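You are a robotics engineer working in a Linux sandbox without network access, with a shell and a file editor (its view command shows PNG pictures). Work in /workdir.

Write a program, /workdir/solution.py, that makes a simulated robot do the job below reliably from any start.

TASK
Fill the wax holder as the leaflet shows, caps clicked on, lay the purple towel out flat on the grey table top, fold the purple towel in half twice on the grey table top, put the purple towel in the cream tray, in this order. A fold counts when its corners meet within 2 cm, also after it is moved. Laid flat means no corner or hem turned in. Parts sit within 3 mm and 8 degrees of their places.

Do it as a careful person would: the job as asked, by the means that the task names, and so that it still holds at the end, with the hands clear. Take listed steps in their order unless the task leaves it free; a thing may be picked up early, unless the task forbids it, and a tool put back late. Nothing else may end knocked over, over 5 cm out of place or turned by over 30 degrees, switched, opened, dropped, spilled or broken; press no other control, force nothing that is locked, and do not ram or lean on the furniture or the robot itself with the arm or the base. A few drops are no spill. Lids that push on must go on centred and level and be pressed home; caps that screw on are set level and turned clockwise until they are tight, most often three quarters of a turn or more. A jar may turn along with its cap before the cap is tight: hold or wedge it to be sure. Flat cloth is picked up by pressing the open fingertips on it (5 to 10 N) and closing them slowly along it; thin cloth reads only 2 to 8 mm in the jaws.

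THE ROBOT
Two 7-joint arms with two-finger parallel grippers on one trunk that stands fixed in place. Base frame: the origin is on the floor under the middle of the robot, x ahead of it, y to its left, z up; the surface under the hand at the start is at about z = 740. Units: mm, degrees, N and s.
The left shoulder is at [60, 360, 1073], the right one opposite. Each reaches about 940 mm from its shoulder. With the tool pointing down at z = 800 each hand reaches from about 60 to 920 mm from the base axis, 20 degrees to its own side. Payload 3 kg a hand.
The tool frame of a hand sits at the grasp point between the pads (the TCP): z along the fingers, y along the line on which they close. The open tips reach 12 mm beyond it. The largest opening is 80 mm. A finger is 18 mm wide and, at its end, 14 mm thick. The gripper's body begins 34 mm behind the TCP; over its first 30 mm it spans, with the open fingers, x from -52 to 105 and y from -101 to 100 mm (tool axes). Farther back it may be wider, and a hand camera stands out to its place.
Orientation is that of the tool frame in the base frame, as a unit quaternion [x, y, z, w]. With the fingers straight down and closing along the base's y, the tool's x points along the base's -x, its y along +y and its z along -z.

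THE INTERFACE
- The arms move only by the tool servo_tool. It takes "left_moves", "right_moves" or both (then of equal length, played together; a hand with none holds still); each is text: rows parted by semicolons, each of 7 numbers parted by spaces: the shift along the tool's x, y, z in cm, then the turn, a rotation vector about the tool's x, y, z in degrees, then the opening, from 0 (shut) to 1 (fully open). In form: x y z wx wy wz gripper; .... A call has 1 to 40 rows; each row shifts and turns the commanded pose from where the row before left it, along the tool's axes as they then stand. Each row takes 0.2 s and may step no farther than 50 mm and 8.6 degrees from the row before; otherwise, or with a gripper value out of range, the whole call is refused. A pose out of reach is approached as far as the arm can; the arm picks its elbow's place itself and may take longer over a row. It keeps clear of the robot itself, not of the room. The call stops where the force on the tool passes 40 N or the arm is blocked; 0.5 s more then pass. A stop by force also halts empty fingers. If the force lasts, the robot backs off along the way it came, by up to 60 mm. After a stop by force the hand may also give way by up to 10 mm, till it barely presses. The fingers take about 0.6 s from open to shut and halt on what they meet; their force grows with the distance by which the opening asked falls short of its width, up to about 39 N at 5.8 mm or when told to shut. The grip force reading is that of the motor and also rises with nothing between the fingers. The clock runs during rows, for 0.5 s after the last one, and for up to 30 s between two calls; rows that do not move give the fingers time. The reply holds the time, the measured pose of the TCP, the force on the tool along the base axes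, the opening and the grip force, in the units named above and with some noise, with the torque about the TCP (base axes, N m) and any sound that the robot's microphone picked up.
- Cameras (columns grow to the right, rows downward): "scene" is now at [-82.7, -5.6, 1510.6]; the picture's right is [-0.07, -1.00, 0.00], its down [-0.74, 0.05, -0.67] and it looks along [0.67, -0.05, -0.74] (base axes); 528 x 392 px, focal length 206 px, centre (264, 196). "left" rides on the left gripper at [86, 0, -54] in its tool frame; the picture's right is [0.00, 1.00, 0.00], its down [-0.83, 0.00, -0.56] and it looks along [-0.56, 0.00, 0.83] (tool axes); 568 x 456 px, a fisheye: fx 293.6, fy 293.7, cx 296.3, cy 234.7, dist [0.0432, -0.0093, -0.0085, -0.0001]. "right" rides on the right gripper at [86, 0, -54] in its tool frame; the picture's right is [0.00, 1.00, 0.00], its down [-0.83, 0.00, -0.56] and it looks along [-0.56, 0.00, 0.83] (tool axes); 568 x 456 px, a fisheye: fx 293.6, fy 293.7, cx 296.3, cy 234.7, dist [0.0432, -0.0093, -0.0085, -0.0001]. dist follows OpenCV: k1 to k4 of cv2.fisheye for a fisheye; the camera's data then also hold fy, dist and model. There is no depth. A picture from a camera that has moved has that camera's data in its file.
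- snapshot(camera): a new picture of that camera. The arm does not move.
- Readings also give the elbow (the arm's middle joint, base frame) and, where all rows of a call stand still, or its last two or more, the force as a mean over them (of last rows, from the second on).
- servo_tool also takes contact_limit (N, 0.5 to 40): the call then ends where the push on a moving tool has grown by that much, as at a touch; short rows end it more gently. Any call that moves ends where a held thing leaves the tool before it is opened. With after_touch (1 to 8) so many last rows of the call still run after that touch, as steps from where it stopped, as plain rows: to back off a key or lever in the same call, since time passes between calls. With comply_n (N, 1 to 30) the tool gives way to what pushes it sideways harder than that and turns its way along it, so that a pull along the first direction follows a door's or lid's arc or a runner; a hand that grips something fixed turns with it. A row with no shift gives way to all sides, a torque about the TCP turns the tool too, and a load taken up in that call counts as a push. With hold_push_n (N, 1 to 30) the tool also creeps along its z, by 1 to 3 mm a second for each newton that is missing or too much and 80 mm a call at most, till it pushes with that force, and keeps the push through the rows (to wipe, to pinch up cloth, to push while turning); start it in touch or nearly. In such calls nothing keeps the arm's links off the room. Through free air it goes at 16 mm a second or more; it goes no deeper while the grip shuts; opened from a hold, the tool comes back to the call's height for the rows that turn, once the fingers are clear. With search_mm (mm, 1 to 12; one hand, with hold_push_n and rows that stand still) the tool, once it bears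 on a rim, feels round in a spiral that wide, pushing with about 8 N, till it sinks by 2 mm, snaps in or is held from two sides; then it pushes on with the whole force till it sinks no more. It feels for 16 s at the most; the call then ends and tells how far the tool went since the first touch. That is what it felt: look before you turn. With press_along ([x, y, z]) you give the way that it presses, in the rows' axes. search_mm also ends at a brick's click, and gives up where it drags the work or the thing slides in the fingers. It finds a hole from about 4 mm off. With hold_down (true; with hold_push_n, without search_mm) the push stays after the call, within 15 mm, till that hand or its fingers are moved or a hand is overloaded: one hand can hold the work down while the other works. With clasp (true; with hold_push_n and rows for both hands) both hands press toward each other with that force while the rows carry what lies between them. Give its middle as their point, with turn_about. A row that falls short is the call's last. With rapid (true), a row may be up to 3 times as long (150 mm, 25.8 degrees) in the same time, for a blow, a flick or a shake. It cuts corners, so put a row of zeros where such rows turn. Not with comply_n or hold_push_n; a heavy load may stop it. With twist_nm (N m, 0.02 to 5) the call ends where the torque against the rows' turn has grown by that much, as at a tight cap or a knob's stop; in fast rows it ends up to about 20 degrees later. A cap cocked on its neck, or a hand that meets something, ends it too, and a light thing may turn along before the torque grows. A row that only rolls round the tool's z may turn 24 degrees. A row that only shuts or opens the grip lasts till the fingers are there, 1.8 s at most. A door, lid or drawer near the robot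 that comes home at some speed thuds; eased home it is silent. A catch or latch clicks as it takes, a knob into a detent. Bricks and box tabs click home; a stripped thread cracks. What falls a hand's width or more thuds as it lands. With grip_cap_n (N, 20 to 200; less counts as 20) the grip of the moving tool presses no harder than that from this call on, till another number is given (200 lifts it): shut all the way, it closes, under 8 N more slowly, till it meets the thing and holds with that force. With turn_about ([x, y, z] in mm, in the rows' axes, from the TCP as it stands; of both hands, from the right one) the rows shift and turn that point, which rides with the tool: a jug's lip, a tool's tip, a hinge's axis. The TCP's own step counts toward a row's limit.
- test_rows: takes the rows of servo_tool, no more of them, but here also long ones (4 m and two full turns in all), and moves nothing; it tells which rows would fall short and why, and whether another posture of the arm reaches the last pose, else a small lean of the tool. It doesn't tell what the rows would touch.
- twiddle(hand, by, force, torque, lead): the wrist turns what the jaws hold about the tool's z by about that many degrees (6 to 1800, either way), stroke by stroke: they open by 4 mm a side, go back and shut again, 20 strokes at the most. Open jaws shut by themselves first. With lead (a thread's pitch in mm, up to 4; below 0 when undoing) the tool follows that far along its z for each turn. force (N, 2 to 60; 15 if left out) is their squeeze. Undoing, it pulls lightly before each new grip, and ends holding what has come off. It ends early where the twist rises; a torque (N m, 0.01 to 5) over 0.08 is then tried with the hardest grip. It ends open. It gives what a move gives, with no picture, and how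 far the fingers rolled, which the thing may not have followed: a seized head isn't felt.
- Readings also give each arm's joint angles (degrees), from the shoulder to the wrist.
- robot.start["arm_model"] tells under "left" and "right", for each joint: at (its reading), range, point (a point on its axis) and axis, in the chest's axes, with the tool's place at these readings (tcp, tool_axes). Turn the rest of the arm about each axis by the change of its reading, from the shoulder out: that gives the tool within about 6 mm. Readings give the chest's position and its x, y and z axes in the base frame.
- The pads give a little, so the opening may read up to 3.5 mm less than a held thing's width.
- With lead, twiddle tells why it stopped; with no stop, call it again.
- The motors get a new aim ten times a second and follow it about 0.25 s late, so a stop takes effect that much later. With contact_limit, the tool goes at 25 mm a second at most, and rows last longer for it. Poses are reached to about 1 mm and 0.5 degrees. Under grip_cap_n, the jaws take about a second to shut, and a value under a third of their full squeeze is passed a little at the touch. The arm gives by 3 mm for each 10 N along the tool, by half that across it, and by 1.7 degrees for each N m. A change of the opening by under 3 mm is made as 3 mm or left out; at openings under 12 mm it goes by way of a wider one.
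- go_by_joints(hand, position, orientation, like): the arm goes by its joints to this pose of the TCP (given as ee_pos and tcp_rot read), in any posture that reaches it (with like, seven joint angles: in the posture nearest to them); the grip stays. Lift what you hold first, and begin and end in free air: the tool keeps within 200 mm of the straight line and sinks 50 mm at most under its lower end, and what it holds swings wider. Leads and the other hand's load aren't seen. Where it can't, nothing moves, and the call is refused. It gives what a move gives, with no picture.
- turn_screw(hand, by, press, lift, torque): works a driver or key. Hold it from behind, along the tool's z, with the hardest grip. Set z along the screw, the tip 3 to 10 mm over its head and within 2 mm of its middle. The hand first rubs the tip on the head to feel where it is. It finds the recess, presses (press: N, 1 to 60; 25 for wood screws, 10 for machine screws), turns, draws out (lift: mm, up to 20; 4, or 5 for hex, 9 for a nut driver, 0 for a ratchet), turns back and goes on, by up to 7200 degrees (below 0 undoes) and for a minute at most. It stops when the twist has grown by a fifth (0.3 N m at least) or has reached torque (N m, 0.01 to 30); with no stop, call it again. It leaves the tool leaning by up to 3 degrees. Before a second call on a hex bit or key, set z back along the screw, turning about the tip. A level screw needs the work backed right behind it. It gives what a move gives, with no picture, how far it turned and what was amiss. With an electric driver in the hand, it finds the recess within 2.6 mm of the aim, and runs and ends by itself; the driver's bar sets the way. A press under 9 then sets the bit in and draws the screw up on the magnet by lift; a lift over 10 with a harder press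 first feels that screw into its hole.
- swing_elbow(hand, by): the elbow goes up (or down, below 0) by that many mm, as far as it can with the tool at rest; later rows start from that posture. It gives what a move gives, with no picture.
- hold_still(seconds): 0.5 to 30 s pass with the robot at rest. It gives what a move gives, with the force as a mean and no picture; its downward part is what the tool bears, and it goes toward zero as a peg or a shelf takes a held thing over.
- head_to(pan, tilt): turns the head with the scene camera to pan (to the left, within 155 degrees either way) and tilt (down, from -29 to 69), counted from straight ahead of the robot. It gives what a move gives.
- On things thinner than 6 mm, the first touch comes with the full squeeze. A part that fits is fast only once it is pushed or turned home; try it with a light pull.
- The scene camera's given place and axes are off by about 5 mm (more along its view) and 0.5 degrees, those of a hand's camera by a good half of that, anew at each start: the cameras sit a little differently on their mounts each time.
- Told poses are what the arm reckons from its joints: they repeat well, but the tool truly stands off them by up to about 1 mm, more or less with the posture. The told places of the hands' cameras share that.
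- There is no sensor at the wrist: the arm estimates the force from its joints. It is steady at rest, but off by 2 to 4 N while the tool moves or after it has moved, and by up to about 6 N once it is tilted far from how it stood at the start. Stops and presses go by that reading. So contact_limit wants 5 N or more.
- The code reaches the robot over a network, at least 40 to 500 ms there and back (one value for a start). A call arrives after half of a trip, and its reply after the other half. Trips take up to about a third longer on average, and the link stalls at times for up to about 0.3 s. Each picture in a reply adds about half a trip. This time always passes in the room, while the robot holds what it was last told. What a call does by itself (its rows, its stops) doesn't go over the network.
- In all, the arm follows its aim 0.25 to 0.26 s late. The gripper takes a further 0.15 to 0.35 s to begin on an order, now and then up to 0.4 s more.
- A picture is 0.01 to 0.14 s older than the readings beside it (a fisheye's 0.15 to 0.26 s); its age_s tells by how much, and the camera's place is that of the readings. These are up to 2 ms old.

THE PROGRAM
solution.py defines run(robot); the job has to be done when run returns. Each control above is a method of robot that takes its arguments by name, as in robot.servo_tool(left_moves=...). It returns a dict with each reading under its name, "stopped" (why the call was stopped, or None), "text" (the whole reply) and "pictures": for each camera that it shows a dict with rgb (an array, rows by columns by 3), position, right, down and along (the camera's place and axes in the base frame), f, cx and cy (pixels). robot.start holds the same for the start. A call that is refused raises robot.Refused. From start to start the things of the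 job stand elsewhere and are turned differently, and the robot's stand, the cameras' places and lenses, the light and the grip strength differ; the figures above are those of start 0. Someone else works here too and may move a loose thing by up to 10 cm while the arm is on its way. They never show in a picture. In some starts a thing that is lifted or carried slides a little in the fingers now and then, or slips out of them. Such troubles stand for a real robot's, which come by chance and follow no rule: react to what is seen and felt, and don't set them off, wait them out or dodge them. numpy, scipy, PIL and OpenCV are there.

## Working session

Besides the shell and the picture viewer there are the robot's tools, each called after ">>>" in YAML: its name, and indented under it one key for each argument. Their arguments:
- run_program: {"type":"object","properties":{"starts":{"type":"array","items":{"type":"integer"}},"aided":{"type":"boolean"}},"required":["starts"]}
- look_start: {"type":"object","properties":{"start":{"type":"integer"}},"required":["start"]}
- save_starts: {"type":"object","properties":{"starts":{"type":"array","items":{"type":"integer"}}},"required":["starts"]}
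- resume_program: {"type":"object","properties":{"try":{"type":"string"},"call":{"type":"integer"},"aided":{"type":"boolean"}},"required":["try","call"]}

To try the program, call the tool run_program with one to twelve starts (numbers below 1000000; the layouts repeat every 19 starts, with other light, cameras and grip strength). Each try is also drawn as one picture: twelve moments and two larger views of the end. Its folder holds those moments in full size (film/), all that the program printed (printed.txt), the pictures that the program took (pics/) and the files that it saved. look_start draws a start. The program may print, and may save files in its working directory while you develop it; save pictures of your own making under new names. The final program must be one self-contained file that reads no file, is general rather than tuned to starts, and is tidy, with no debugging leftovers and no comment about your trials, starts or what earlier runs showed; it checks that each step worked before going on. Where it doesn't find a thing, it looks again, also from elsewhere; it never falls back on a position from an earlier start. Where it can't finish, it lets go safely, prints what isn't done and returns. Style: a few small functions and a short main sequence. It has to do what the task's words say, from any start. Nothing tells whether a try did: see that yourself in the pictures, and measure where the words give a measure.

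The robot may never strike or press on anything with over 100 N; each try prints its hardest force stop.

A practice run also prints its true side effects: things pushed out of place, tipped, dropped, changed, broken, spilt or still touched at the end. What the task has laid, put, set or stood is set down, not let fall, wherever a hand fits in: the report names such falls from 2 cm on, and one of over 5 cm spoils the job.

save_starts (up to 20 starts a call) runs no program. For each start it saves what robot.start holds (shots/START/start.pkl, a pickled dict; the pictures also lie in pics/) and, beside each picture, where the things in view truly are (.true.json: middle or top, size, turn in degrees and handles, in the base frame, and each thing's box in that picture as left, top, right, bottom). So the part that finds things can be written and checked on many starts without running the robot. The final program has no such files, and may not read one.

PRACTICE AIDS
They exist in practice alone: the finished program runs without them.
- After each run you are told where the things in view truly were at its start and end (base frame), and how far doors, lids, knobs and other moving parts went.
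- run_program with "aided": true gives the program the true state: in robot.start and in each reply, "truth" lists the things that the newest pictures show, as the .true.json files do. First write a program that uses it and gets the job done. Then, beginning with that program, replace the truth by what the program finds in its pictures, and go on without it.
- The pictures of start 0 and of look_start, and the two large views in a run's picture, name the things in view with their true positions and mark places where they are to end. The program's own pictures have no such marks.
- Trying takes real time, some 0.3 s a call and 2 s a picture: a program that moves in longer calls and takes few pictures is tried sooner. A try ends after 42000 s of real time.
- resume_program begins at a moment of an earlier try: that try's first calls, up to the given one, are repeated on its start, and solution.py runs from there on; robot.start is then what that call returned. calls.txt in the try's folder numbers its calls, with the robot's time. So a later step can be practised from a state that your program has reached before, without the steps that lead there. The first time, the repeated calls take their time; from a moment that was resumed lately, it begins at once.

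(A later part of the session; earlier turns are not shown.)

```bash
cd /workdir && sed -n 676,720p runs/122_start443/log.txt | cut -c1-280; sed -n 416,425p runs/122_start443/log.txt | cut -c1-280; sed -n 582,626p runs/122_start443/log.txt | cut -c1-250
```

```text
   # best_hand 0.7s (np.float64(75.35517033191886), 'right')
416 servo_tool {} | l n11 [479.2,519.4,1060.4] F[-0.5,-2.1,-3.2] w79.9/0.1 j[-41,-17,20,138,6,59,-26] t960.8 []
417 go_by_joints {'hand': 'left', 'position': [479.2, 519.4, 1060.4], 'like': [0, 0, 0, 130, 0, 55, 0], 'orientation': [0.0, 0.999996000024, 0.001999992000048, -0.001999992000048]} t962.6 []
418 test_rows {} tNone ['every row is in reach']
   # choose_grip 11.8s talc shaker c130 [627.9,-87.6,762.0] y46 t155 side 0
419 servo_tool {} | r n39 [626.6,-87.1,937.9] F[0.4,1.6,-0.6] w51.4/0.0 j[136,-46,-111,121,-65,30,-161] t973.5 []
420 servo_tool {} | r n5 [627.0,-88.6,813.7] F[1.3,0.2,0.3] w51.4/0.1 j[149,-54,-128,116,-81,22,-151] t975.2 []
421 hold_still {'seconds': 0.5} t976.5 []
422 snapshot {'camera': 'right'} tNone 
   # look d106
   # fit talc shaker -> [685.8,-28.4,762.0] y-45 t90 d[-0.2,-0.1,0.0] sc 0.67 n108
   # fit talc shaker -> [685.8,-28.4,762.0] y-45 t90 d[-0.2,-0.1,0.0] sc 0.67 n108
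423 servo_tool {'contact_limit': 8} | r n3 [628.2,-87.0,761.2] F[0.3,0.2,2.3] w51.4/0.0 j[148,-65,-128,111,-94,25,-145] t980.0 []
424 servo_tool {} | r n1 [628.2,-87.2,761.1] F[0.4,0.2,2.3] w38.1/39.1 j[148,-65,-128,111,-94,25,-145] t981.7 []
425 hold_still {'seconds': 0.5} t983.0 []
426 snapshot {'camera': 'right'} tNone 
   # look d107
   # fit talc shaker -> [687.5,-28.0,762.0] y-45 t90 d[1.4,0.8,-0.0] sc 0.66 n108
   # pick_up 24.8s 
   # best_hand 0.7s (np.float64(75.35517033191886), 'right')
427 test_rows {} tNone ['right hand would fall short: row 5, 6, 7 (row 5: joint 1 at its end (1 is at the shoulder); short by 36.0 mm and 15.0 degrees; another posture of the arm reaches the last pose)']
428 test_rows {} tNone ['right hand would fall short: row 5, 6, 7 (row 5: joint 1 at its end (1 is at the shoulder); short by 68.0 mm and 29.0 degrees; another posture of the arm reaches the last pose)']
429 test_rows {} tNone ['right hand would fall short: row 5, 6, 7 (row 5: joint 1 at its end (1 is at the shoulder); short by 103.0 mm and 46.0 degrees; no clear posture reaches the last pose from here; it does with the tool turned by [-4.0, 14.0, 0.0] degrees about the base axes
   # put_down RAISED Failed('there is no place for the talc shaker')
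430 servo_tool {} | r n18 [656.1,-0.1,764.9] F[0.7,1.1,-0.6] w38.1/39.6 j[158,-74,-123,98,-92,34,-147] t989.4 []
431 servo_tool {'contact_limit': 6} | r n10 [656.3,-0.6,761.1] F[0.7,0.4,1.1] w38.1/38.7 j[158,-74,-123,98,-93,33,-146] t990.9 ["stopped in row 4 (right hand): the force on the tool changed by as much as was asked; the commanded pose now lies on the row's line, as far along as th
432 servo_tool {} | r n1 [656.3,-0.6,761.1] F[0.7,0.5,1.0] w58.1/0.0 j[158,-74,-123,98,-93,33,-146] t992.3 []
433 servo_tool {} | r n4 [655.8,-0.5,791.0] F[0.9,0.8,-0.8] w58.1/0.0 j[156,-72,-121,100,-90,35,-147] t993.9 []
434 servo_tool {} | r n4 [655.2,-0.5,909.2] F[-0.1,1.3,-1.5] w58.1/0.1 j[150,-63,-110,106,-80,42,-152] t995.4 []
435 servo_tool {} | l n5 [480.2,519.7,1060.5] F[0.0,-1.0,-3.4] w79.9/0.1 j[-10,-16,-10,138,-3,59,-18] t997.2 []
436 go_by_joints {'hand': 'left', 'position': [480.2, 519.7, 1060.5], 'like': [0, 0, 0, 130, 0, 55, 0], 'orientation': [0.0, 0.999996000024, -0.001999992000048, -0.001999992000048]} t998.2 []
437 servo_tool {} | r n39 [479.6,-519.4,974.3] F[0.0,0.5,-1.2] w58.1/0.2 j[50,-25,-70,143,-32,50,3] t1006.8 []
438 servo_tool {} | r n4 [480.2,-520.4,1059.7] F[0.3,-0.4,-1.7] w58.1/0.0 j[44,-32,-59,136,-30,66,3] t1008.4 []
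439 go_by_joints {'hand': 'right', 'position': [480.2, -520.4, 1059.7], 'like': [0, 0, 0, 130, 0, 55, 0], 'orientation': [0.0, 0.9999950000374997, 0.0009999950000374998, -0.002999985000112499]} t1010.9 []
   # best_hand 0.7s (np.float64(75.35464135276752), 'right')
246 servo_tool {} | l n11 [478.9,519.8,1061.2] F[0.2,2.0,-1.5] w79.9/0.0 j[-50,-19,27,138,10,59,-28] t575.5 []
247 go_by_joints {'hand': 'left', 'position': [478.9, 519.8, 1061.2], 'like': [0, 0, 0, 130, 0, 55, 0], 'orientation': [-0.0019999880001079994, 0.9999940000539996, 0.0019999880001079994, 0.0019999880001079994]} t577.6 []
248 servo_tool {} | l n22 [453.4,144.9,826.1] F[-1.0,0.7,-0.3] w0.0/30.1 j[18,13,10,147,-7,20,-30] t583.6 []
249 servo_tool {'contact_limit': 6} | l n12 [453.1,145.1,796.1] F[-0.6,0.4,-0.3] w0.0/30.2 j[19,18,8,146,-9,16,-29] t586.9 ["stopped in row 12 (left hand): the force on the tool changed by as much as was asked; the commanded pose now lies on the row's line, as far along as the to
250 servo_tool {'hold_push_n': 5} | l n5 [487.8,162.5,795.8] F[-5.1,-1.9,6.9] w0.0/30.2 j[16,20,8,142,-8,18,-33] t588.7 []
251 servo_tool {} | l n4 [487.7,163.3,823.8] F[1.2,-0.4,-3.8] w0.0/30.5 j[14,16,9,143,-7,22,-34] t590.3 []
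252 servo_tool {} | l n3 [487.9,163.6,908.4] F[0.3,-0.4,0.3] w0.0/30.6 j[13,3,12,143,-1,34,-38] t591.6 []
   # choose_grip RAISED Surprise('the talc shaker had to be moved')
   # pick_up RAISED Surprise('the talc shaker had to be moved')
   # best_hand 0.8s (np.float64(75.35207761743014), 'right')
349 servo_tool {} | l n28 [480.0,520.1,1060.1] F[-1.1,-1.3,-0.6] w79.9/0.0 j[-24,-16,3,138,1,58,-22] t838.8 []
350 go_by_joints {'hand': 'left', 'position': [480.0, 520.1, 1060.1], 'like': [0, 0, 0, 130, 0, 55, 0], 'orientation': [0.0, 0.9999975000093752, 0.0019999950000187503, 0.0009999975000093751]} t840.1 []
351 test_rows {} tNone ['right hand would fall short: row 12, 13, 14 (row 12: joint 1 at its end (1 is at the shoulder); short by 69.0 mm and 29.0 degrees; another posture of the arm reaches the last pose)']
352 test_rows {} tNone ['right hand would fall short: row 12, 13, 14 (row 12: joint 1 at its end (1 is at the shoulder); short by 97.0 mm and 43.0 degrees; another posture of the arm reaches the last pose)']
353 test_rows {} tNone ['right hand would fall short: row 12, 13, 14 (row 12: joint 1 at its end (1 is at the shoulder); short by 125.0 mm and 59.0 degrees; no clear posture reaches the last pose from here; it does with the tool turned by [0.0, 15.0,
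354 test_rows {} tNone ['right hand would fall short: row 12, 13, 14 (row 12: joint 1 at its end (1 is at the shoulder); short by 42.0 mm and 17.0 degrees; another posture of the arm reaches the last pose)']
355 test_rows {} tNone ['right hand would fall short: row 12, 13, 14 (row 12: joint 1 at its end (1 is at the shoulder); short by 71.0 mm and 30.0 degrees; another posture of the arm reaches the last pose)']
356 test_rows {} tNone ['right hand would fall short: row 12, 13, 14 (row 12: joint 1 at its end (1 is at the shoulder); short by 100.0 mm and 44.0 degrees; another posture of the arm reaches the last pose)']
357 test_rows {} tNone ['right hand would fall short: row 13, 14, 15 (row 13: joint 1 at its end (1 is at the shoulder); short by 98.0 mm and 44.0 degrees; another posture of the arm reaches the last pose)']
358 test_rows {} tNone ['right hand would fall short: row 13, 14, 15 (row 13: joint 1 at its end (1 is at the shoulder); short by 122.0 mm and 58.0 degrees; another posture of the arm reaches the last pose)']
359 test_rows {} tNone ['right hand would fall short: row 13, 14, 15 (row 13: joint 1 at its end (1 is at the shoulder); short by 95.0 mm and 42.0 degrees; another posture of the arm reaches the last pose)']
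360 test_rows {} tNone ['right hand would fall short: row 13, 14, 15 (row 13: joint 1 at its end (1 is at the shoulder); short by 119.0 mm and 56.0 degrees; another posture of the arm reaches the last pose)']
361 test_rows {} tNone ['right hand would fall short: row 13, 14, 15 (row 13: joint 1 at its end (1 is at the shoulder); short by 72.0 mm and 30.0 degrees; another posture of the arm reaches the last pose)']
362 test_rows {} tNone ['right hand would fall short: row 13, 14, 15 (row 13: joint 1 at its end (1 is at the shoulder); short by 70.0 mm and 29.0 degrees; another posture of the arm reaches the last pose)']
363 test_rows {} tNone ['right hand would fall short: row 12, 13, 14 (row 12: joint 1 at its end (1 is at the shoulder); short by 38.0 mm and 16.0 degrees; no clear posture reaches the last pose from here; it does with the tool turned by [-6.0, -6.0,
364 test_rows {} tNone ['right hand would fall short: row 12, 13, 14 (row 12: joint 1 at its end (1 is at the shoulder); short by 69.0 mm and 29.0 degrees; another posture of the arm reaches the last pose)']
365 test_rows {} tNone ['right hand would fall short: row 12, 13, 14 (row 12: joint 1 at its end (1 is at the shoulder); short by 100.0 mm and 44.0 degrees; another posture of the arm reaches the last pose)']
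366 test_rows {} tNone ['right hand would fall short: row 13 (row 13: the arm would meet the other arm; short by 21.0 mm and 0.0 degrees; another posture of the arm reaches the last pose)']
367 test_rows {} tNone ['right hand would fall short: row 13, 14 (row 13: the arm would meet the other arm; short by 60.0 mm and 0.0 degrees; another posture of the arm reaches the last pose)']
368 test_rows {} tNone ['right hand would fall short: row 13, 14 (row 13: the arm would meet the other arm; short by 140.0 mm and 0.0 degrees; no clear posture reaches the last pose from here; it does with the tool turned by [-4.0, 14.0, 0.0] degrees
369 test_rows {} tNone ['every row is in reach']
   # choose_grip 25.7s talc shaker c102 [635.8,-81.4,762.0] y45 t135 side 0
370 servo_tool {} | r n39 [635.3,-81.4,999.1] F[1.3,3.0,0.4] w58.1/0.0 j[146,-25,-122,132,-15,-6,-197] t855.5 []
371 servo_tool {} | r n7 [636.1,-81.4,813.7] F[0.1,2.2,-0.1] w58.1/0.0 j[135,-77,-117,113,-127,22,-129] t859.6 []
372 hold_still {'seconds': 0.5} t860.9 []
373 snapshot {'camera': 'right'} tNone 
   # look d094
   # fit talc shaker -> [681.7,-34.7,762.0] y-45 t90 d[-0.4,-0.3,0.0] sc 0.77 n110
   # fit talc shaker -> [681.7,-34.7,762.0] y-45 t90 d[-0.4,-0.3,0.0] sc 0.77 n110
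374 servo_tool {'contact_limit': 8} | r n3 [635.2,-81.1,762.0] F[0.8,1.4,1.1] w58.1/0.0 j[137,-84,-120,109,-134,22,-128] t864.4 []
375 servo_tool {} | r n1 [635.4,-81.4,762.3] F[1.0,1.3,1.2] w42.9/39.1 j[137,-84,-120,109,-134,22,-128] t866.4 []
376 hold_still {'seconds': 0.5} t867.6 []
377 snapshot {'camera': 'right'} tNone 
   # look d095
   # fit talc shaker -> [681.7,-34.6,762.1] y-45 t90 d[0.2,-0.1,0.1] sc 0.73 n106
   # pick_up 40.1s 
   # best_hand 0.7s (np.float64(75.35207761743014), 'right')
378 test_rows {} tNone ['right hand would fall short: row 5, 6, 7 (row 5: joint 1 at its end (1 is at the shoulder); short by 98.0 mm and 43.0 degrees; another posture of the arm reaches the last pose)']
379 test_rows {} tNone ['right hand would fall short: row 5, 6, 7 (row 5: joint 1 at its end (1 is at the shoulder); short by 123.0 mm and 58.0 degrees; another posture of the arm reaches the last pose)']
380 test_rows {} tNone ['right hand would fall short: row 5, 6, 7 (row 5: joint 1 at its end (1 is at the shoulder); short by 72.0 mm and 30.0 degrees; another posture of the arm reaches the last pose)']
381 test_rows {} tNone ['every row is in reach']
382 servo_tool {} | r n34 [618.6,-91.0,997.7] F[1.1,2.3,-0.1] w32.9/0.0 j[123,-58,-99,126,-97,24,-139] t872.4 ['heard: thud', 'stopped in row 9 (right hand): the held thing left the tool; the commanded pose is now the measured one']
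383 hold_still {'seconds': 3} t876.2 []
   # put_down RAISED Surprise('the part slipped out')
```

```bash
cd /workdir && cat src/f_sight.py src/f_wfold.py
```

```text
# ---------------------------------------------------------------- seeing the towel

TOWEL_LENGTH, TOWEL_WIDTH = 409.0, 296.0
Tip = namedtuple("Tip", "doubt index point outward")


def towel_outline(views, middle, height):
    """The towel's outline at a height above the table, counter-clockwise, a point for each millimetre."""
    grid = middle + 1.5 * np.stack(np.mgrid[-260:260, -260:260], -1)
    cloth = np.full(grid.shape[:2], 2.0)
    for view in views:
        pixels, seen = view.level_plane(grid, height)
        cloth = np.where(seen, np.minimum(cloth, sample(view.likeness("purple"), pixels)), cloth)
    points = largest_patch(ndimage.binary_closing((cloth > 0.5) & (cloth < 2), iterations=2), grid)
    if len(points) < 100:
        raise Surprise("the towel is not in view")
    points = ndimage.gaussian_filter1d(points, 1.2, axis=0, mode="wrap")
    points = points[::int(np.sign(cv2.contourArea(points.astype(np.float32), oriented=True)))]
    run = np.r_[0, np.cumsum(np.linalg.norm(np.diff(points, axis=0), axis=1))]
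    return np.stack([np.interp(np.arange(run[-1] + 1), run, column) for column in points.T], 1)


def tip_at(outline, index):
    """Judge a point of an outline as a corner of the towel: two straight hems that meet about square."""
    hems = [np.take(outline, index + way * np.arange(6, 40), 0, mode="wrap") - outline[index] for way in (1, -1)]
    doubt, runs = 0, []
    for hem in hems:
        run = unit(hem[17:].mean(0) - hem[:17].mean(0))
        aside = hem @ [run[1], -run[0]]
        doubt, runs = doubt + 4 * aside.std() + 2 * abs(aside.mean()), runs + [run]
    angle = (heading(runs[1]) - heading(runs[0])) % 360
    return Tip(doubt + max(0.6 * (angle - 90), 0.2 * (85 - angle), 0), index, outline[index], -unit(runs[0] + runs[1]))


def tips_of(outline):
    """The places where an outline may show a corner of the towel."""
    tips = [tip_at(outline, index) for index in range(len(outline))]
    doubts = np.array([tip.doubt for tip in tips])
    return [tips[i] for i in np.flatnonzero(doubts == ndimage.minimum_filter1d(doubts, 51, mode="wrap")) if doubts[i] < 50]


def bulk_at(views, tip):
    """How much the cloth at a tip stands up from the table, as a fold does and a corner doesn't."""
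    inward = [about("z", turn).apply(at(-tip.outward, 0))[:2] for turn in (-20, 0, 20)]
    spots = np.concatenate([tip.point + depth * np.array(inward) for depth in range(8, 33, 6)])
    high, low = ([view.project(np.insert(spots, 2, TABLE + height, axis=1)) for view in views] for height in (35, 5))
    filled = np.min([sample(view.likeness("purple"), pixels) for view, pixels in zip(views, high)], axis=0)
    shades = [np.log(sample(view.soft, pixels).sum(1) + 1) for view, pixels in zip(views, low)]
    return filled.mean() + 1.5 * (shades[0] - shades[-1]).std()


def corners_in(outline):
    """Where the edges of about a rectangle meet: near left, near right, far right, far left.

    The edges are read a little way from the corners, which may be bent up.
    """
    turn, corners = about("z", wrap(cv2.minAreaRect(outline.astype(np.float32))[2], 90)).as_matrix()[:2, :2], []
    for signs in ([-1, 1], [-1, -1], [1, -1], [1, 1]):
        points = outline @ turn * signs
        tip = points[points.sum(1).argmax()]
        on_edge = (tip - points < 20) & (abs(tip - points - 38) < 14)[:, ::-1]
        corner = [np.median([tip[axis], *points[on_edge[:, axis], axis]]) for axis in (0, 1)]
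        corners.append(turn @ np.multiply(corner, signs))
    return np.array(corners)


def sides_of(corners):
    """The lengths of the near, right, far and left sides."""
    return np.linalg.norm(np.roll(corners, -1, 0) - corners, axis=1)


def ahead_of(corners):
    return unit(corners[2:].sum(0) - corners[:2].sum(0))


def doubt_at(outline, point):
    return tip_at(outline, np.linalg.norm(outline - point, axis=1).argmin()).doubt


def area_of(outline):
    """The share of the whole towel that an outline takes in."""
    return cv2.contourArea(outline.astype(np.float32)) / TOWEL_LENGTH / TOWEL_WIDTH


def lies_flat(outline):
    """Whether an outline is that of the whole towel, long side ahead, with no corner or hem turned in."""
    corners = corners_in(outline)
    return (area_of(outline) > 0.975 and max(doubt_at(outline, corner) for corner in corners) < 25
            and np.allclose(sides_of(corners), [TOWEL_WIDTH - 2, TOWEL_LENGTH + 3] * 2, atol=17))


# ---------------------------------------------------------------- folding

# How to fold: the layers taken, the grip (from the hem, from the sides, opening), the arc, and the size it leaves.
# The hands stop short by what their jaws have gathered, which shows in how much of the whole length is drawn taut.
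# The first fold ends a little aside, since in the second the inner layer has the shorter way round.
# The second is gripped well in from the first crease, whose open end could catch on a fingertip.
Fold = namedtuple("Fold", "layers inside insets opening rise end_height whole aside size")
FIRST_FOLD = Fold(1, 15, (30, 30), 50, 105, 778, (428, 430), -13, (298, 207))
SECOND_FOLD = Fold(2, 44, (26, 46), 56, 55, 790, (304, 310), -4, (207, 149))
LAYER, PRESSED_LAYER = 5.0, 3.5
SQUEEZED = (137, 193)  # from a wall to the fingertips that push the folded towel against it


def hem_poses(corners, ahead, offset, insets, z):
    """The poses of both hands at the left and right corner of a hem."""
    turn = about("z", heading(ahead))
    return {hand: Pose(at(corner, z) + turn.apply([offset[0], offset[1] - side * inset, 0]), turn * facing(-90 * side, 3))
            for (hand, side), corner, inset in zip(SIDE.items(), corners, insets)}


def corners_below(bench, layers):
    """The towel's corners, each as the hand on its side sees it."""
    left, right = (corners_in(towel_outline([bench.rig.look(hand)], bench.towel, layers * LAYER)) for hand in SIDE)
    return np.array([left[0], right[1], right[2], left[3]])


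def astride(pin, inward, opening, layers):
    """The way that has the inner fingertip at a place on the folded towel and the outer one on the table beside it."""
    lean = Rotation.from_rotvec(np.arcsin(layers * PRESSED_LAYER / (max(opening, 34) + 14)) * np.cross(inward, UP))
    tip = at(pin.pos, pin.pos[2] + layers * PRESSED_LAYER)
    return Way(tip + lean.apply(12 * UP - max(opening, 16) / 2 * inward), lean * pin.rot, opening)


def scoop(rig, pins, inward, opening, layers):
    """Pin the towel with one finger and gather its edge with the other; tell whether all hands hold all layers."""
    def stances(openings, lift=0):
        return {hand: [astride(pin.raised(lift), inward, one, layers) for one in openings] for hand, pin in pins.items()}

    if not rig.move(stances([opening], 25)):
        raise Surprise("the towel's edge can't be reached")
    push = rig.touch_down(stances([opening]), 9)
    pins = {hand: pins[hand].raised(rig.pos(hand)[2] - way.pos[2]) for hand, (way,) in stances([opening]).items()}
    rig.move(stances([*range(opening - 4, 19, -4), 0]), hold_push_n=push)
    rig.stay(pins, 0)
    return min(map(rig.width, pins)) > 2 + 1.8 * layers


def grip_hem(bench, near, ahead, how, opening):
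    """Pinch a single hem or scoop up a double one at its near corners; tell whether both hands hold it."""
    tools = hem_poses(near, ahead, (how.inside, 0), how.insets, PINCH_LEVEL if how.layers == 1 else TABLE)
    if how.layers == 1:
        return pinch(bench, tools, opening)
    if scoop(bench.rig, tools, at(ahead, 0), opening, how.layers):
        return True
    release(bench, SIDE, opening)


def take_hem(bench, outline, how):
    """Take the near hem at both ends, with a close look before each try; return the towel's corners."""
    for opening in how.opening + 4 * np.arange(4):
        corners = corners_in(outline)
        above = hem_poses(corners[:2], ahead_of(corners), (15, 0), how.insets, 880)
        bench.rig.move({hand: [Way(*tool, opening)] for hand, tool in above.items()})
        near = corners_below(bench, how.layers)[:2]
        if np.allclose(near, corners[:2], atol=15) and grip_hem(bench, near, ahead_of(corners), how, opening):
            return corners
        outline = overlook(bench, how.layers * LAYER)
    raise Surprise("the towel's hem can't be taken")


def swing_over(bench, starts, far_corners, how, arc):
    """Carry the hem along a part of an arc to the far corners, given in shares of its length and its height."""
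    ahead = unit(far_corners[0] - far_corners[1])[::-1] * [1, -1]
    short = 0.85 * (how.whole - (far_corners - [starts[hand].pos[:2] for hand in SIDE]) @ ahead)
    ends = hem_poses(far_corners - np.outer(short, ahead), ahead, (0, how.aside), how.insets, how.end_height)
    ways = {hand: [] for hand in SIDE}
    for hand, (share, height) in product(SIDE, arc):
        start, end = starts[hand], ends[hand]
        pos = start.pos + share * (end.pos - start.pos) + height * how.rise * UP
        turn = Rotation.from_rotvec(share * (end.rot * start.rot.inv()).as_rotvec())
        ways[hand].append(Way(*leaning(hand, pos, turn * start.rot)))
    if not carry(bench, ways, step=20):
        raise Surprise("the hem can't be carried over")


def lay_hem(rig, onward):
    """Set the hem down and slowly open the jaws, the trailing finger at rest on the towel, for it to fall flat."""
    rig.move({hand: [Way(rig.pos(hand) - 16 * UP)] for hand in SIDE}, step=6)
    stops = [(min(by, 30), 0) for by in range(0, 37, 2)] + [(30, 90)]
    rig.move({hand: [Way(rig.pos(hand) + at(by * onward, lift), opening=rig.width(hand) + 9 + 2 * by) for by, lift in stops]
              for hand in SIDE}, step=15)


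def is_folded(outline, how, slack=14):
    """Whether an outline has the size that a true fold leaves, and is about as full."""
    sides = np.sort(sides_of(corners_in(outline)))
    return area_of(outline) * how.layers > 0.5 - slack / 350 and np.allclose(sides, sorted(how.size * 2), atol=slack)


def fold(bench, outline, how):
    """Fold the near hem onto the far one; return the new outline."""
    rig, corners = bench.rig, take_hem(bench, outline, how)
    ahead, (far, y) = ahead_of(corners), corners[2:].mean(0)
    back = max(30, far - min(745, far_limit(bench, y) + 35)) * ahead
    starts = hem_poses([rig.pos(hand)[:2] - back for hand in SIDE], ahead, (0, 0), (0, 0), 776)
    carry(bench, {hand: [Way(*leaning(hand, *start))] for hand, start in starts.items()})
    starts = {hand: Pose(rig.pos(hand), start.rot) for hand, start in starts.items()}
    expected = corners - back
    swing_over(bench, starts, expected[:1:-1], how, [(0.15, 0.55), (0.35, 1), (0.62, 0.85)])
    seen = corners_below(bench, how.layers)
    if not np.allclose(seen[2:], expected[2:], atol=35):
        raise Surprise("the towel's far hem has moved")
    swing_over(bench, starts, seen[:1:-1], how, [(0.88, 0.12), (1, 0)])
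    lay_hem(rig, ahead)
    bench.towel = seen[2:].mean(0) - ahead * how.size[1] / 2
    outline = overlook(bench, 2 * how.layers * LAYER)
    overshoot = max((corners_in(outline)[2:] - seen[2:]) @ ahead)
    if not is_folded(outline, how) or overshoot > 13 * how.layers:
        raise Surprise("the fold's corners don't meet")
    return outline


def spin(bench, outline):
    """Press on the folded towel with the open right hand and turn it, its open edge to the left; return its outline.

    A last pull toward the crease draws out the ripples.
    """
    corners, (x, y) = corners_in(outline), bench.place
    start = Pose(at(corners.mean(0), PINCH_LEVEL + 7), facing(heading(ahead_of(corners))))
    right, left = lane_of(bench)
    roomy = np.array([x + 170, max(y, right + 187)])
    bench.towel = np.array([max(roomy[0], min(590, far_limit(bench, y) - 135)), min(roomy[1] - 35, left - 215)])
    bench.use("right")
    slide(bench, {"right": start}, {"right": [Way(roomy, start.rot), Way(roomy, facing(108)), Way(bench.towel, facing(95))]})
    bench.park("right")
    outline = overlook(bench, 2 * LAYER)
    if not np.allclose(sides_of(corners_in(outline)), FIRST_FOLD.size[::-1] * 2, atol=25):
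        raise Surprise("the folded towel did not turn")
    return outline


def see_stack(bench, slack=30):
    """Look down on the twice folded towel and on the tray, which slides easily; return the towel's outline."""
    view = bench.look_from(leaning("right", at(bench.towel, 960), facing(90, -20)))
    outline, tray = towel_outline([view], bench.towel, 4 * LAYER), fit([view], TRAY, bench.tray)
    bench.towel, bench.tray = outline.mean(0), tray.pose if tray.score > 0.45 else bench.tray
    if not is_folded(outline, SECOND_FOLD, slack):
        raise Surprise("the towel has come unfolded")
    return outline


def square_up(bench, outline, axis, wall):
    """Push the towel by its fold against a wall of the tray, which evens up the layers; return its outline."""
    rig, frame, toward, points = bench.rig, tray_frame(bench), np.eye(2)[axis], from_tray(bench, outline)
    start = np.where(toward, points.min(0) - 14, points.mean(0) + 8)
    rot = leaning("right", frame.apply(at(start, 20)), frame.rot * facing(180 - 90 * axis), 30).rot
    tips = (frame.rot.inv() * rot).apply(corners_of(fingers(0)[:1]))
    low, inside = 3 + TRAY_FLOOR * (wall > 0) - tips[:, 2].min(), 4 - wall - tips[:, axis].min()
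    start[axis] = max(start[axis], inside) if wall > 0 else start[axis]
    end = np.where(toward, wall - SQUEEZED[axis], start)

    def ways(*stops):
        return {"right": [Way(frame.apply(at(*stop)), rot, 80 - 20 * axis) for stop in stops]}

    if rig.move(ways((start, 110), (start, 50))):
        rig.move(ways((start, low)), step=5, contact_limit=6)
        if rig.pos("right")[2] < TABLE + low + 12:
            rig.move(ways((end, low)), step=5, contact_limit=10)
            rig.move(ways((end - 25 * toward, low + 1)), step=8)
    rig.move({"right": [Way(at(rig.pos("right"), 850))]}, step=15)
    return see_stack(bench)


def turn_to_tray(bench, outline):
    """Slide the twice folded towel beside the tray, its open side toward it; return its outline."""
    corners, frame = corners_in(outline), tray_frame(bench)
    start = Pose(at(corners.mean(0), PINCH_LEVEL + 14), facing(heading(ahead_of(corners)) + 90))
    beside = frame.apply([-TRAY_HALF[0] - 140, 0, 0])
    clear = np.array([beside[0], max(beside[1], start.pos[1])])
    slide(bench, {"right": start}, {"right": [Way(clear, start.rot), Way(beside, frame.rot * facing(90))]})
    bench.towel = beside[:2]
    outline = see_stack(bench)
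    if not np.allclose(np.ptp(from_tray(bench, outline), axis=0), SECOND_FOLD.size[::-1], atol=45):
        raise Surprise("the folded towel did not turn")
    return outline


def draw_flat(bench):
    """Open the right hand with its outer finger at rest, so that the inner one draws the gathered edge flat."""
    rig, push = bench.rig, bench.rig.push_for(["right"], 4)
    rig.stay(["right"], rows=4, hold_push_n=push)
    ways = [Way(rig.tool("right").apply([0, by, 0]), opening=min(80, 20 + 2 * by)) for by in range(2, 37, 2)]
    rig.move({"right": ways}, hold_push_n=push)
    rig.move({"right": [Way(rig.pos("right") + 90 * UP)]}, step=15)


def gather(bench, outline):
    """Take the folded towel by its hems with the right hand; tell whether all layers are held."""
    rig, corners = bench.rig, corners_in(outline)
    turn = about("z", heading(ahead_of(corners)))
    rig.move({"right": [Way(at(corners[2], 895) + turn.apply([-36, 48, 0]), turn * facing(90), 80)]})
    corner = corners_in(towel_outline([rig.look("right")], bench.towel, 3 * LAYER))[2]
    if not np.allclose(corner, corners[2], atol=15):
        return False
    if scoop(rig, {"right": Pose(at(corner, TABLE) + turn.apply([-76, 48, 0]), turn * facing(90))}, -turn.apply(AHEAD), 80, 4):
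        return True
    rig.move({"right": [Way(rig.pos("right") + 8 * UP, turn * facing(90))]})
    draw_flat(bench)


def lay_in_tray(bench):
    """Lift the gathered towel and trail it into the tray."""
    frame, start = tray_frame(bench), bench.rig.pos("right")
    lift = [Way(at(start - inward * AHEAD, z)) for inward, z in ((5, 805), (60, 905), (120, 990))]
    lay = [Way(*leaning("right", at(frame.apply([28, 105 - inward, 0]), z), frame.rot * facing(180)))
           for inward, z in ((170, 990), (170, 905), (110, 850), (50, 805), (0, 776))]
    if not (carry(bench, {"right": lift + lay}, turn=6) or carry(bench, {"right": lay[-1:]})):
        raise Surprise("the towel can't be carried to the tray")
    draw_flat(bench)
    bench.towel = bench.tray.pos[:2]


def stroke(bench, spot, length):
    """Press lightly on the folded towel at a spot in the tray's frame and stroke it toward its open side."""
    rig, frame = bench.rig, tray_frame(bench)
    start = leaning("right", frame.apply(at(spot, 30)), frame.rot * facing(180), 30)
    if rig.move({"right": [Way(*start.raised(80), 20), Way(*start.raised(35))]}):
        push = rig.touch_down({"right": [Way(*start)]}, 2)
        rig.move({"right": [Way(rig.pos("right") + length * frame.rot.apply([1, -0.2, 0]))]}, step=3, hold_push_n=push)
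        rig.move({"right": [Way(rig.pos("right") + 80 * UP)]}, step=10)


def even_up(bench, outline, walls):
    """Bring the folded towel's corners together against walls of the tray; return its outline.

    The top layer lies too high for a wall, so it is stroked up to it, and its corner is patted down.
    """
    for axis, wall in walls:
        outline = square_up(bench, outline, axis, wall)
    for inset, length in [((59, 50), 11)] * len(walls) + [((30, 38), 1)]:
        points = from_tray(bench, outline)
        if points[points[:, 1] > points[:, 1].max() - 35, 0].max() > wall + 1:
            break
        stroke(bench, points.max(0) - inset, length)
        outline = see_stack(bench)
    return outline


def put_in_tray(bench, outline):
    find_tray(bench)
    outline = even_up(bench, turn_to_tray(bench, outline), [(0, -TRAY_HALF[0])])
    for _ in range(3):
        if gather(bench, outline):
            lay_in_tray(bench)
        outline = see_stack(bench, 16)
        if within_rim(bench, outline).min() > -5:
            return even_up(bench, outline, [(axis, TRAY_HALF[axis] - 3) for axis in (1, 0)])
    raise Surprise("the towel is not in the tray")


def put_towel_away(bench):
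    bench.towel = bench.cloth[:, :2].mean(0)
    bench.cloth = bench.cloth[:0]
    bench.place = towel_place(bench)
    for _ in range(8):
        with looking_again():
            outline = fold(bench, lay_flat(bench), FIRST_FOLD)
            outline = fold(bench, spin(bench, outline), SECOND_FOLD)
            return put_in_tray(bench, outline)
        lay_down(bench)
    raise Failed("the towel is not folded and in the tray")
```

```bash
cd /workdir && cat src/f_towel.py
```

```text
# ---------------------------------------------------------------- handling the towel

AHEAD, ACROSS = np.eye(3)[:2]
PINCH_LEVEL = TABLE + 15
TRAY_HALF, TRAY_FLOOR = (117.5, 137.5), 4
# The course that lays the hanging towel toward the robot: how far ahead of the near hem's place, and how high.
COURSE = [(440, 1180), (440, 1155), (300, 1050), (185, 950), (97, 850), (60, 795), (40, 768)]
Corner = namedtuple("Corner", "hand tip hem")


def leaning(hand, pos, rot, most=55):
    """A pose of the tool, leant ahead or back as little as lets the arm reach it with ease."""
    poses = [(abs(angle), Pose(pos, about("y", angle) * rot)) for angle in sorted(range(-most, most + 1, 5), key=abs)]
    return min(poses, key=lambda pose: 1.5 * pose[0] + strain(hand, pose[1]))[1]


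def lane_of(bench):
    """The right and left bounds of the free stretch of table between the tray and the holder."""
    return bench.tray.apply(TRAY.skin)[:, 1].max(), bench.holder.apply(HOLDER.skin)[:, 1].min()


def tray_frame(bench):
    """The tray's frame, with x to the right, where the folded towel's open side goes, and y ahead, where its hems go."""
    return bench.tray * standing(0, 0, -90, 0)


def from_tray(bench, points):
    return tray_frame(bench).inv().apply(np.insert(points, 2, TABLE, axis=1))[:, :2]


def within_rim(bench, points):
    """How far points lie inside the tray's rim."""
    return (TRAY_HALF - abs(from_tray(bench, points))).min(1)


def leaflet_foot(bench, y):
    """How far ahead the towel can lie at a place in the lane."""
    ends = bench.leaflet.apply(LEAFLET.solids[0].corners[[2, 1]])
    return np.interp([y - TOWEL_WIDTH / 2, y + TOWEL_WIDTH / 2], ends[:, 1], ends[:, 0]).min()


def far_limit(bench, y):
    """How far ahead the upright hands can work at a place in the lane."""
    return min(745, leaflet_foot(bench, y) - 105)


def towel_place(bench):
    """Where the middle of the flat towel's near hem is to lie, for the hands to work on it most easily."""
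    right, left = lane_of(bench)
    spaces, options = [bench.space(hand=hand) for hand in SIDE], []
    for y in np.arange(right + 155, max(left - 150, right + 160), 8):
        x, far = min(max(bench.corner[0] + 20, 300), leaflet_foot(bench, y) - TOWEL_LENGTH - 3), far_limit(bench, y)
        costs = [space.cost(Pose(np.array([ahead, y + side * 125, z]), facing(-90 * side)), 50)
                 for space, side in zip(spaces, SIDE.values())
                 for ahead, z in ((x + 15, 760), (x + 60, 795), (x + 100, 850), (far - 90, 850), (far - 35, 772))]
        options.append((np.minimum(costs, 200).sum() + abs(y) / 5 + max(0, right + 195 - y), x, y))
    return np.array(min(options)[1:])


def carry(bench, ways, **limits):
    """Move hands that hold the towel."""
    arrived = bench.rig.move(ways, **{"step": 18, **limits})
    if not all(bench.rig.holds(hand) for hand in ways):
        raise Surprise("the towel slipped out")
    return arrived


def look_down(bench):
    """The views of both hands from above the towel."""
    rig, above = bench.rig, at(np.clip(bench.towel, [400, -330], [720, 250]), 1000)

    def hover():
        return rig.move({hand: [Way(at(rig.pos(hand), max(rig.pos(hand)[2], 950))),
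                                Way(*leaning(hand, above + 110 * side * ACROSS, facing(-90 * side, -10)), 80)]
                         for hand, side in SIDE.items()})

    arrived = hover()
    for hand in sorted(SIDE, key=lambda hand: rig.pos(hand)[0]):
        if not arrived or rig.wound(hand, 70):
            bench.park(hand)
            arrived = hover()
    return [rig.look(hand) for hand in SIDE]


def overlook(bench, height=4):
    """Find the towel's outline at a height above the table."""
    for _ in range(3):
        middle, bench.views = bench.towel, look_down(bench)
        outline = towel_outline(bench.views, middle, height)
        bench.towel = (outline.min(0) + outline.max(0)) / 2
        if np.linalg.norm(bench.towel - middle) < 70:
            break
    return outline


def find_towel(bench):
    """The towel's outline, looked for where it was last seen and then along the table."""
    for spot in [bench.towel, *([bench.place[0] + 200, y] for y in (bench.place[1], -330, 250))]:
        bench.towel = np.array(spot)
        with looking_again():
            return overlook(bench)
    raise Failed("the towel can't be found")


def release(bench, hands, opening, onward=np.zeros(3)):
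    """Open the jaws, the trailing finger at rest, and leave upward, brushing the hem onward."""
    rig = bench.rig
    stops = np.add([(0, 0), (0, 0), (0, 0), (0, 12), (40, 20), (40, 85)], [opening / 2, 0])
    rig.move({hand: [Way(*leaning(hand, rig.pos(hand) + by * onward + lift * UP, rig.rot(hand), 20 * (lift > 0)), opening)
                     for by, lift in stops] for hand in hands}, step=20)


def slide(bench, starts, ways):
    """Press on the cloth with the open fingertips and slide it over the table."""
    rig, hands = bench.rig, list(starts)
    if rig.move({hand: [Way(*start.raised(130), 80), Way(*start.raised(20))] for hand, start in starts.items()}):
        push = rig.touch_down({hand: [Way(*start)] for hand, start in starts.items()}, 4)
        rig.move({hand: [Way(at(way.pos, rig.pos(hand)[2]), way.rot) for way in ways[hand]] for hand in hands},
                 step=12, turn=6, hold_push_n=push)
        release(bench, hands, 80)


def pinch(bench, tools, opening, outward=None):
    """Press the open fingertips on the cloth and shut them along it; tell whether all hands hold it.

    Where a finger comes to stand on a heap, the hand leans till the outward one is down on the table.
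    """
    rig, hands = bench.rig, list(tools)
    if not rig.move({hand: [Way(*tool.raised(70), opening), Way(*tool.raised(30))] for hand, tool in tools.items()}):
        return False
    push = rig.touch_down({hand: [Way(*tool)] for hand, tool in tools.items()}, 7)
    for hand, tool in tools.items():
        heap = min(18, rig.pos(hand)[2] - tool.pos[2])
        if outward is not None and heap > 3:
            lean = np.degrees((heap + 2) / opening) * np.sign(tool.rot.apply(ACROSS)[:2] @ outward)
            rig.move({hand: [Way(rig.pos(hand) - 0.3 * heap * UP, tool.rot * about("x", lean))]}, turn=4)
            rig.stay([hand], rows=4, hold_push_n=push)
    rig.stay(hands, 0, hold_push_n=push)
    rig.move({hand: [Way(at(tool.pos, rig.pos(hand)[2] + 22))] for hand, tool in tools.items()}, step=10)
    rig.stay(hands, 0)
    if all(map(rig.holds, hands)):
        return True
    release(bench, hands, opening)


def corner_pinch(tip, turn, tilt):
    """The pose of the tool at a corner, turned from its bisector toward one of the hems."""
    inward = heading(tip.outward) + 180
    return Pose(at(tip.point, PINCH_LEVEL) + about("z", inward + turn / 4).apply([29, 0, 0]), facing(inward + turn, tilt))


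def corner_pinches(bench, hand, tip, hem):
    """Turns and tilts with which a hand can take a corner, the best first; hem is 1 or -1 for the hem to close across."""
    space, options = bench.space(hand=hand), []
    for turn, tilt in product((-60, -45, -30, 30, 45, 60), range(-30, 41, 10)):
        cost = space.cost(corner_pinch(tip, turn, tilt).raised(4), 60)
        options.append((cost + abs(tilt) + 2 * min(abs(turn + 45 * hem), 50), turn, tilt))
    return ranked(options)


def choose_corners(bench, outline, tried):
    """The likeliest two corners of a short hem, the far one first; failing that, one corner to draw the towel out by.

    What was tried before on a towel that lay much the same way counts for less.
    The better the towel is spread, the more is lost by any other hold than a short hem.
    """
    options, corners, stake = [], {hand: [] for hand in SIDE}, 1 + 12 * max(0, area_of(outline) - 0.84)
    for tip in tips_of(outline):
        doubt = tip.doubt + 16 * bulk_at(bench.views, tip) + 30 * (tip.point[0] < bench.corner[0])
        for hand, hem in product(SIDE, (1, -1)):
            for cost, _, _ in corner_pinches(bench, hand, tip, hem)[:1]:
                corners[hand].append((doubt + cost / 12, Corner(hand, tip, hem)))
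                options.append((doubt + cost / 12 + 65 * stake, [Corner(hand, tip, hem)]))
    for (one, left), (other, right) in product(*corners.values()):
        length, span = left.hem * (right.tip.index - left.tip.index) % len(outline), left.tip.point - right.tip.point
        if left.hem != right.hem and np.linalg.norm(span) > 170 and span[1] > -0.2 * abs(span[0]):
            misfit = max((length - 295) / 5 * stake, (275 - length) / 8, 0)
            options.append((one + other + misfit + 4 * right.hem, [left, right][::1 if span[0] > 0 else -1]))

    def mark(chosen):
        return np.r_[np.mean([corner.tip.point for corner in chosen], axis=0), 100 * len(chosen), 1000 * area_of(outline)]

    options = [(cost + 30 * sum(np.allclose(mark(chosen), old, atol=40) for old in tried), chosen) for cost, chosen in options]
    if not options:
        raise Surprise("the towel can't be reached")
    tried.append(mark(ranked(options)[0][1]))
    return ranked(options)[0][1]


def approach(rig, hand, tool):
    return [Way(at(rig.pos(hand), 915)), Way(at(tool.pos, 915), tool.rot, 52), Way(at(tool.pos, 840)), Way(*tool)]


def clear_pinch(bench, hand, tip, hem, among):
    """The first of the best pinches at a corner that the arm reaches, with room to spare beside the other arm."""
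    rig = bench.rig
    spare = 25 * rig.holds(OTHER[hand]) * SIDE[OTHER[hand]] * ACROSS
    for _, *grip in corner_pinches(bench, hand, tip, hem)[:among]:
        tool = corner_pinch(tip, *grip)
        if rig.can(hand, approach(rig, hand, Pose(tool.pos + spare, tool.rot))):
            return grip


def take_corner(bench, hand, tip, hem):
    """Pinch a corner, with a fresh close look before each try."""
    rig = bench.rig
    for opening in (52, 58, 46):
        grip = clear_pinch(bench, hand, tip, hem, 15)
        if grip is None or not rig.move({hand: approach(rig, hand, corner_pinch(tip, *grip))[:-1]}):
            break
        tips = tips_of(towel_outline([rig.look(hand)], tip.point, 6))
        again = min(tips, key=lambda one: one.doubt + np.linalg.norm(one.point - tip.point) / 2, default=None)
        if again is None or np.linalg.norm(again.point - tip.point) > 55:
            break
        tip, swing = again, wrap(heading(again.outward) - heading(tip.outward))
        tool = corner_pinch(tip, grip[0] - swing + np.clip(swing, -15, 15), grip[1])
        if gap(fingers(opening), tool.inv().apply(bench.space(hand=hand).obstacles)) < 3:
            break
        if pinch(bench, {hand: tool}, opening, tip.outward):
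            return
    raise Surprise("the towel's corner can't be taken")


def make_room(bench, corner):
    """Swing and lean the hand that holds one corner aside, as far as the other hand needs for the next."""
    hand, pivot = OTHER[corner.hand], at(corner.tip.point, 805)
    needed = corner_pinch(corner.tip, *corner_pinches(bench, *corner)[0][1:])
    hem, space = 0.95 * (at(bench.rig.pos(hand), 805) - pivot), bench.space(hand=hand)
    for swing in (0, 15, 30, 50, 75):
        swung, options = about("z", np.clip(wrap(90 * SIDE[hand] - heading(hem)), -swing, swing)).apply(hem), []
        for twist, lean in product((-25, 0, 25), (0, 12, 24)):
            aside = leaning(hand, pivot + swung, about("x", -lean * SIDE[hand]) * facing(heading(-swung) + twist), 20)
            room = min(gap(BODY, needed.raised(by).inv().apply(aside.apply(HAND.skin))) for by in (0, 80, 160))
            options.append((space.cost(aside, 20) + abs(lean - min(swing, 24)) / 2 + 3 * max(0, 45 - room), aside))
        for cost, aside in ranked(options)[:1]:
            if cost < 60 + swing and carry(bench, {hand: [Way(*aside)]}) and clear_pinch(bench, *corner, 3):
                return


def take_corners(bench, corners):
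    bench.park(OTHER[corners[0].hand])
    take_corner(bench, *corners[0])
    for corner in corners[1:]:
        make_room(bench, corner)
        take_corner(bench, *corner)


def take_off_tray(bench, outline):
    """Pinch a towel that has come to lie on the tray, well away from the rim."""
    contour = outline.astype(np.float32)
    spots = bench.towel + np.mgrid[-150:151:15, -150:151:15].reshape(2, -1).T
    inside = np.array([cv2.pointPolygonTest(contour, tuple(spot), True) for spot in spots])
    spot = spots[np.argmax(np.minimum(inside, abs(within_rim(bench, spots)) - 45))]
    bench.use("right")
    tool = Pose(at(spot, PINCH_LEVEL + 4), facing(90))
    if bench.rig.move({"right": approach(bench.rig, "right", tool)[:-1]}):
        pinch(bench, {"right": tool}, 60)


def draw_nearer(bench, outline):
    """Slide a spread towel whose best corners lie too far ahead toward the robot; tell whether that was needed."""
    corners = corners_in(outline)
    near_flaw, _, far_flaw, _ = abs(sides_of(corners) - TOWEL_WIDTH) + [
        doubt_at(outline, corners[i]) + doubt_at(outline, corners[i - 3]) for i in range(4)]
    y = corners[2:, 1].mean()
    by = corners[2:, 0].max() - far_limit(bench, y) - 35
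    if by < 15 or far_flaw > min(45, near_flaw - 15) or area_of(outline) < 0.6:
        return False
    starts = {hand: Pose(np.array([far_limit(bench, y) - 5, y + 85 * side, PINCH_LEVEL]), facing(-90 * side))
              for hand, side in SIDE.items()}
    slide(bench, starts, {hand: [Way(start.pos - by * AHEAD)] for hand, start in starts.items()})
    return True


def abreast(hands, x, y, z, span):
    """Ways that hold the towel's corners side by side, with the jaws across the hem, as far ahead as they reach."""
    ways = {hand: Way(*leaning(hand, np.array([x, y + SIDE[hand] * span / 2, z]), facing(-90 * SIDE[hand])))
            for hand in hands}
    if x > 700 and max(strain(hand, way) for hand, way in ways.items()) > 28:
        return abreast(hands, x - 10, y, z, span)
    return ways


def in_step(stops):
    """Each hand's ways, from a list of stops for the hands together."""
    return {hand: [stop[hand] for stop in stops] for hand in stops[0]}


def hang(bench, hands):
    """Lift the held corners till the towel hangs, and stretch the hem between them; return the hands' span."""
    rig, y, span = bench.rig, bench.place[1], 190 * (len(hands) - 1)
    x = np.clip(bench.place[0] + 200, 500, 620)
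    lifted, ends = {hand: Way(at(rig.pos(hand), 900), rig.rot(hand)) for hand in hands}, abreast(hands, x, y, 1180, span)
    half = {hand: path(hand, lifted[hand], [ends[hand]], np.inf, np.inf, 2)[0] for hand in hands}
    middle = np.mean([way.pos for way in half.values()], axis=0)
    half = {hand: Way(middle + max(span / 2, np.linalg.norm(way.pos - middle)) * unit(way.pos - middle), way.rot)
            for hand, way in half.items()}
    close = np.linalg.norm(lifted[hands[0]].pos - lifted[hands[-1]].pos) < span - 20
    if carry(bench, in_step([lifted, half]), **{"contact_limit": 15} if close else {}) and carry(bench, in_step([ends])) and span:
        carry(bench, in_step([abreast(hands, x, y, 1180, 290)]), step=2, contact_limit=5)
    return span and np.linalg.norm(rig.pos("left") - rig.pos("right")) - 6


def lay_down(bench):
    """Lay what the hands hold of the towel at its place, drawing it toward the robot.

    Held by one hand or by a thick bunch, it may fall any way, so it is kept farther from the table's edge.
    """
    for _ in SIDE:
        hands = [hand for hand in SIDE if bench.rig.holds(hand)]
        if not hands:
            return
        (x, y), thickness = bench.place, max(map(bench.rig.width, hands))
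        if len(hands) == 1 or thickness > 7.5:
            x = max(x, bench.corner[0] + 80)
        with looking_again():
            if len(hands) == 1:
                bench.park(OTHER[hands[0]])
            span = hang(bench, hands)
            stops = [abreast(hands, min(x + ahead, 945 if span else 860), y, z, span) for ahead, z in COURSE]
            if not (carry(bench, in_step(stops), step=15) or carry(bench, in_step(stops[-3:]))):
                carry(bench, {hand: [Way(at(bench.rig.pos(hand), 790))] for hand in hands})
            release(bench, hands, np.clip(5 * thickness, 26, 80), -AHEAD)
            bench.towel = np.array([x + TOWEL_LENGTH / 2, y])


def lay_flat(bench):
    """Lay the towel out, again if need be, till it is flat; return its outline."""
    tried = []
    for _ in range(40):
        with looking_again():
            outline = find_towel(bench)
            if lies_flat(outline):
                return outline
            if within_rim(bench, outline).max() > 12:
                take_off_tray(bench, outline)
            else:
                outline = overlook(bench) if draw_nearer(bench, outline) else outline
                take_corners(bench, choose_corners(bench, outline, tried))
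        lay_down(bench)
    raise Failed("the towel does not lie flat")
```

```bash
cd /workdir && cat dev/x5.py; cut -c1-220 runs/122_start446/printed.txt | tail -14
```

```text
def dump(bench, name='state.pkl'):
    tp = lambda p: None if p is None else (p.pos, p.rot.as_quat())
    pickle.dump((bench.corner, tp(bench.holder), tp(bench.leaflet), tp(bench.tray), bench.rig.mount, SPY[0].n, SPY[0].k, bench.cloth), open(name, 'wb'))
def stage(name):
    f = globals()[name]
    def g(bench, *a):
        r = f(bench, *a); s = '== %s ok call %d t%.0f' % (name, SPY[0].n, bench.rig.now['time']); print(s); LOG(s); dump(bench); return r
    globals()[name] = g
for n in ('fill_holder', 'lay_flat', 'spin'): stage(n)
_run = run
def run(robot):
    SPY.append(Spy(robot)); _run(SPY[0])
    t, op = own()
    if t is not None: print('END own', ri(t), 'gaps', ri([np.linalg.norm((t[i] - t[j])[:2]) for i in range(4) for j in range(i)]))
looking again: the part slipped out
== fill_holder ok call 241 t460
== lay_flat ok call 330 t642
== spin ok call 369 t724
t25 s19 e21 e17  gather at call 433
p19 s20 s14 e25 e26 e25 done
END own [[736,-456,753],[719,-456,770],[743,-455,773],[744,-454,748]] gaps [17,7,24,8,25,1]
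```

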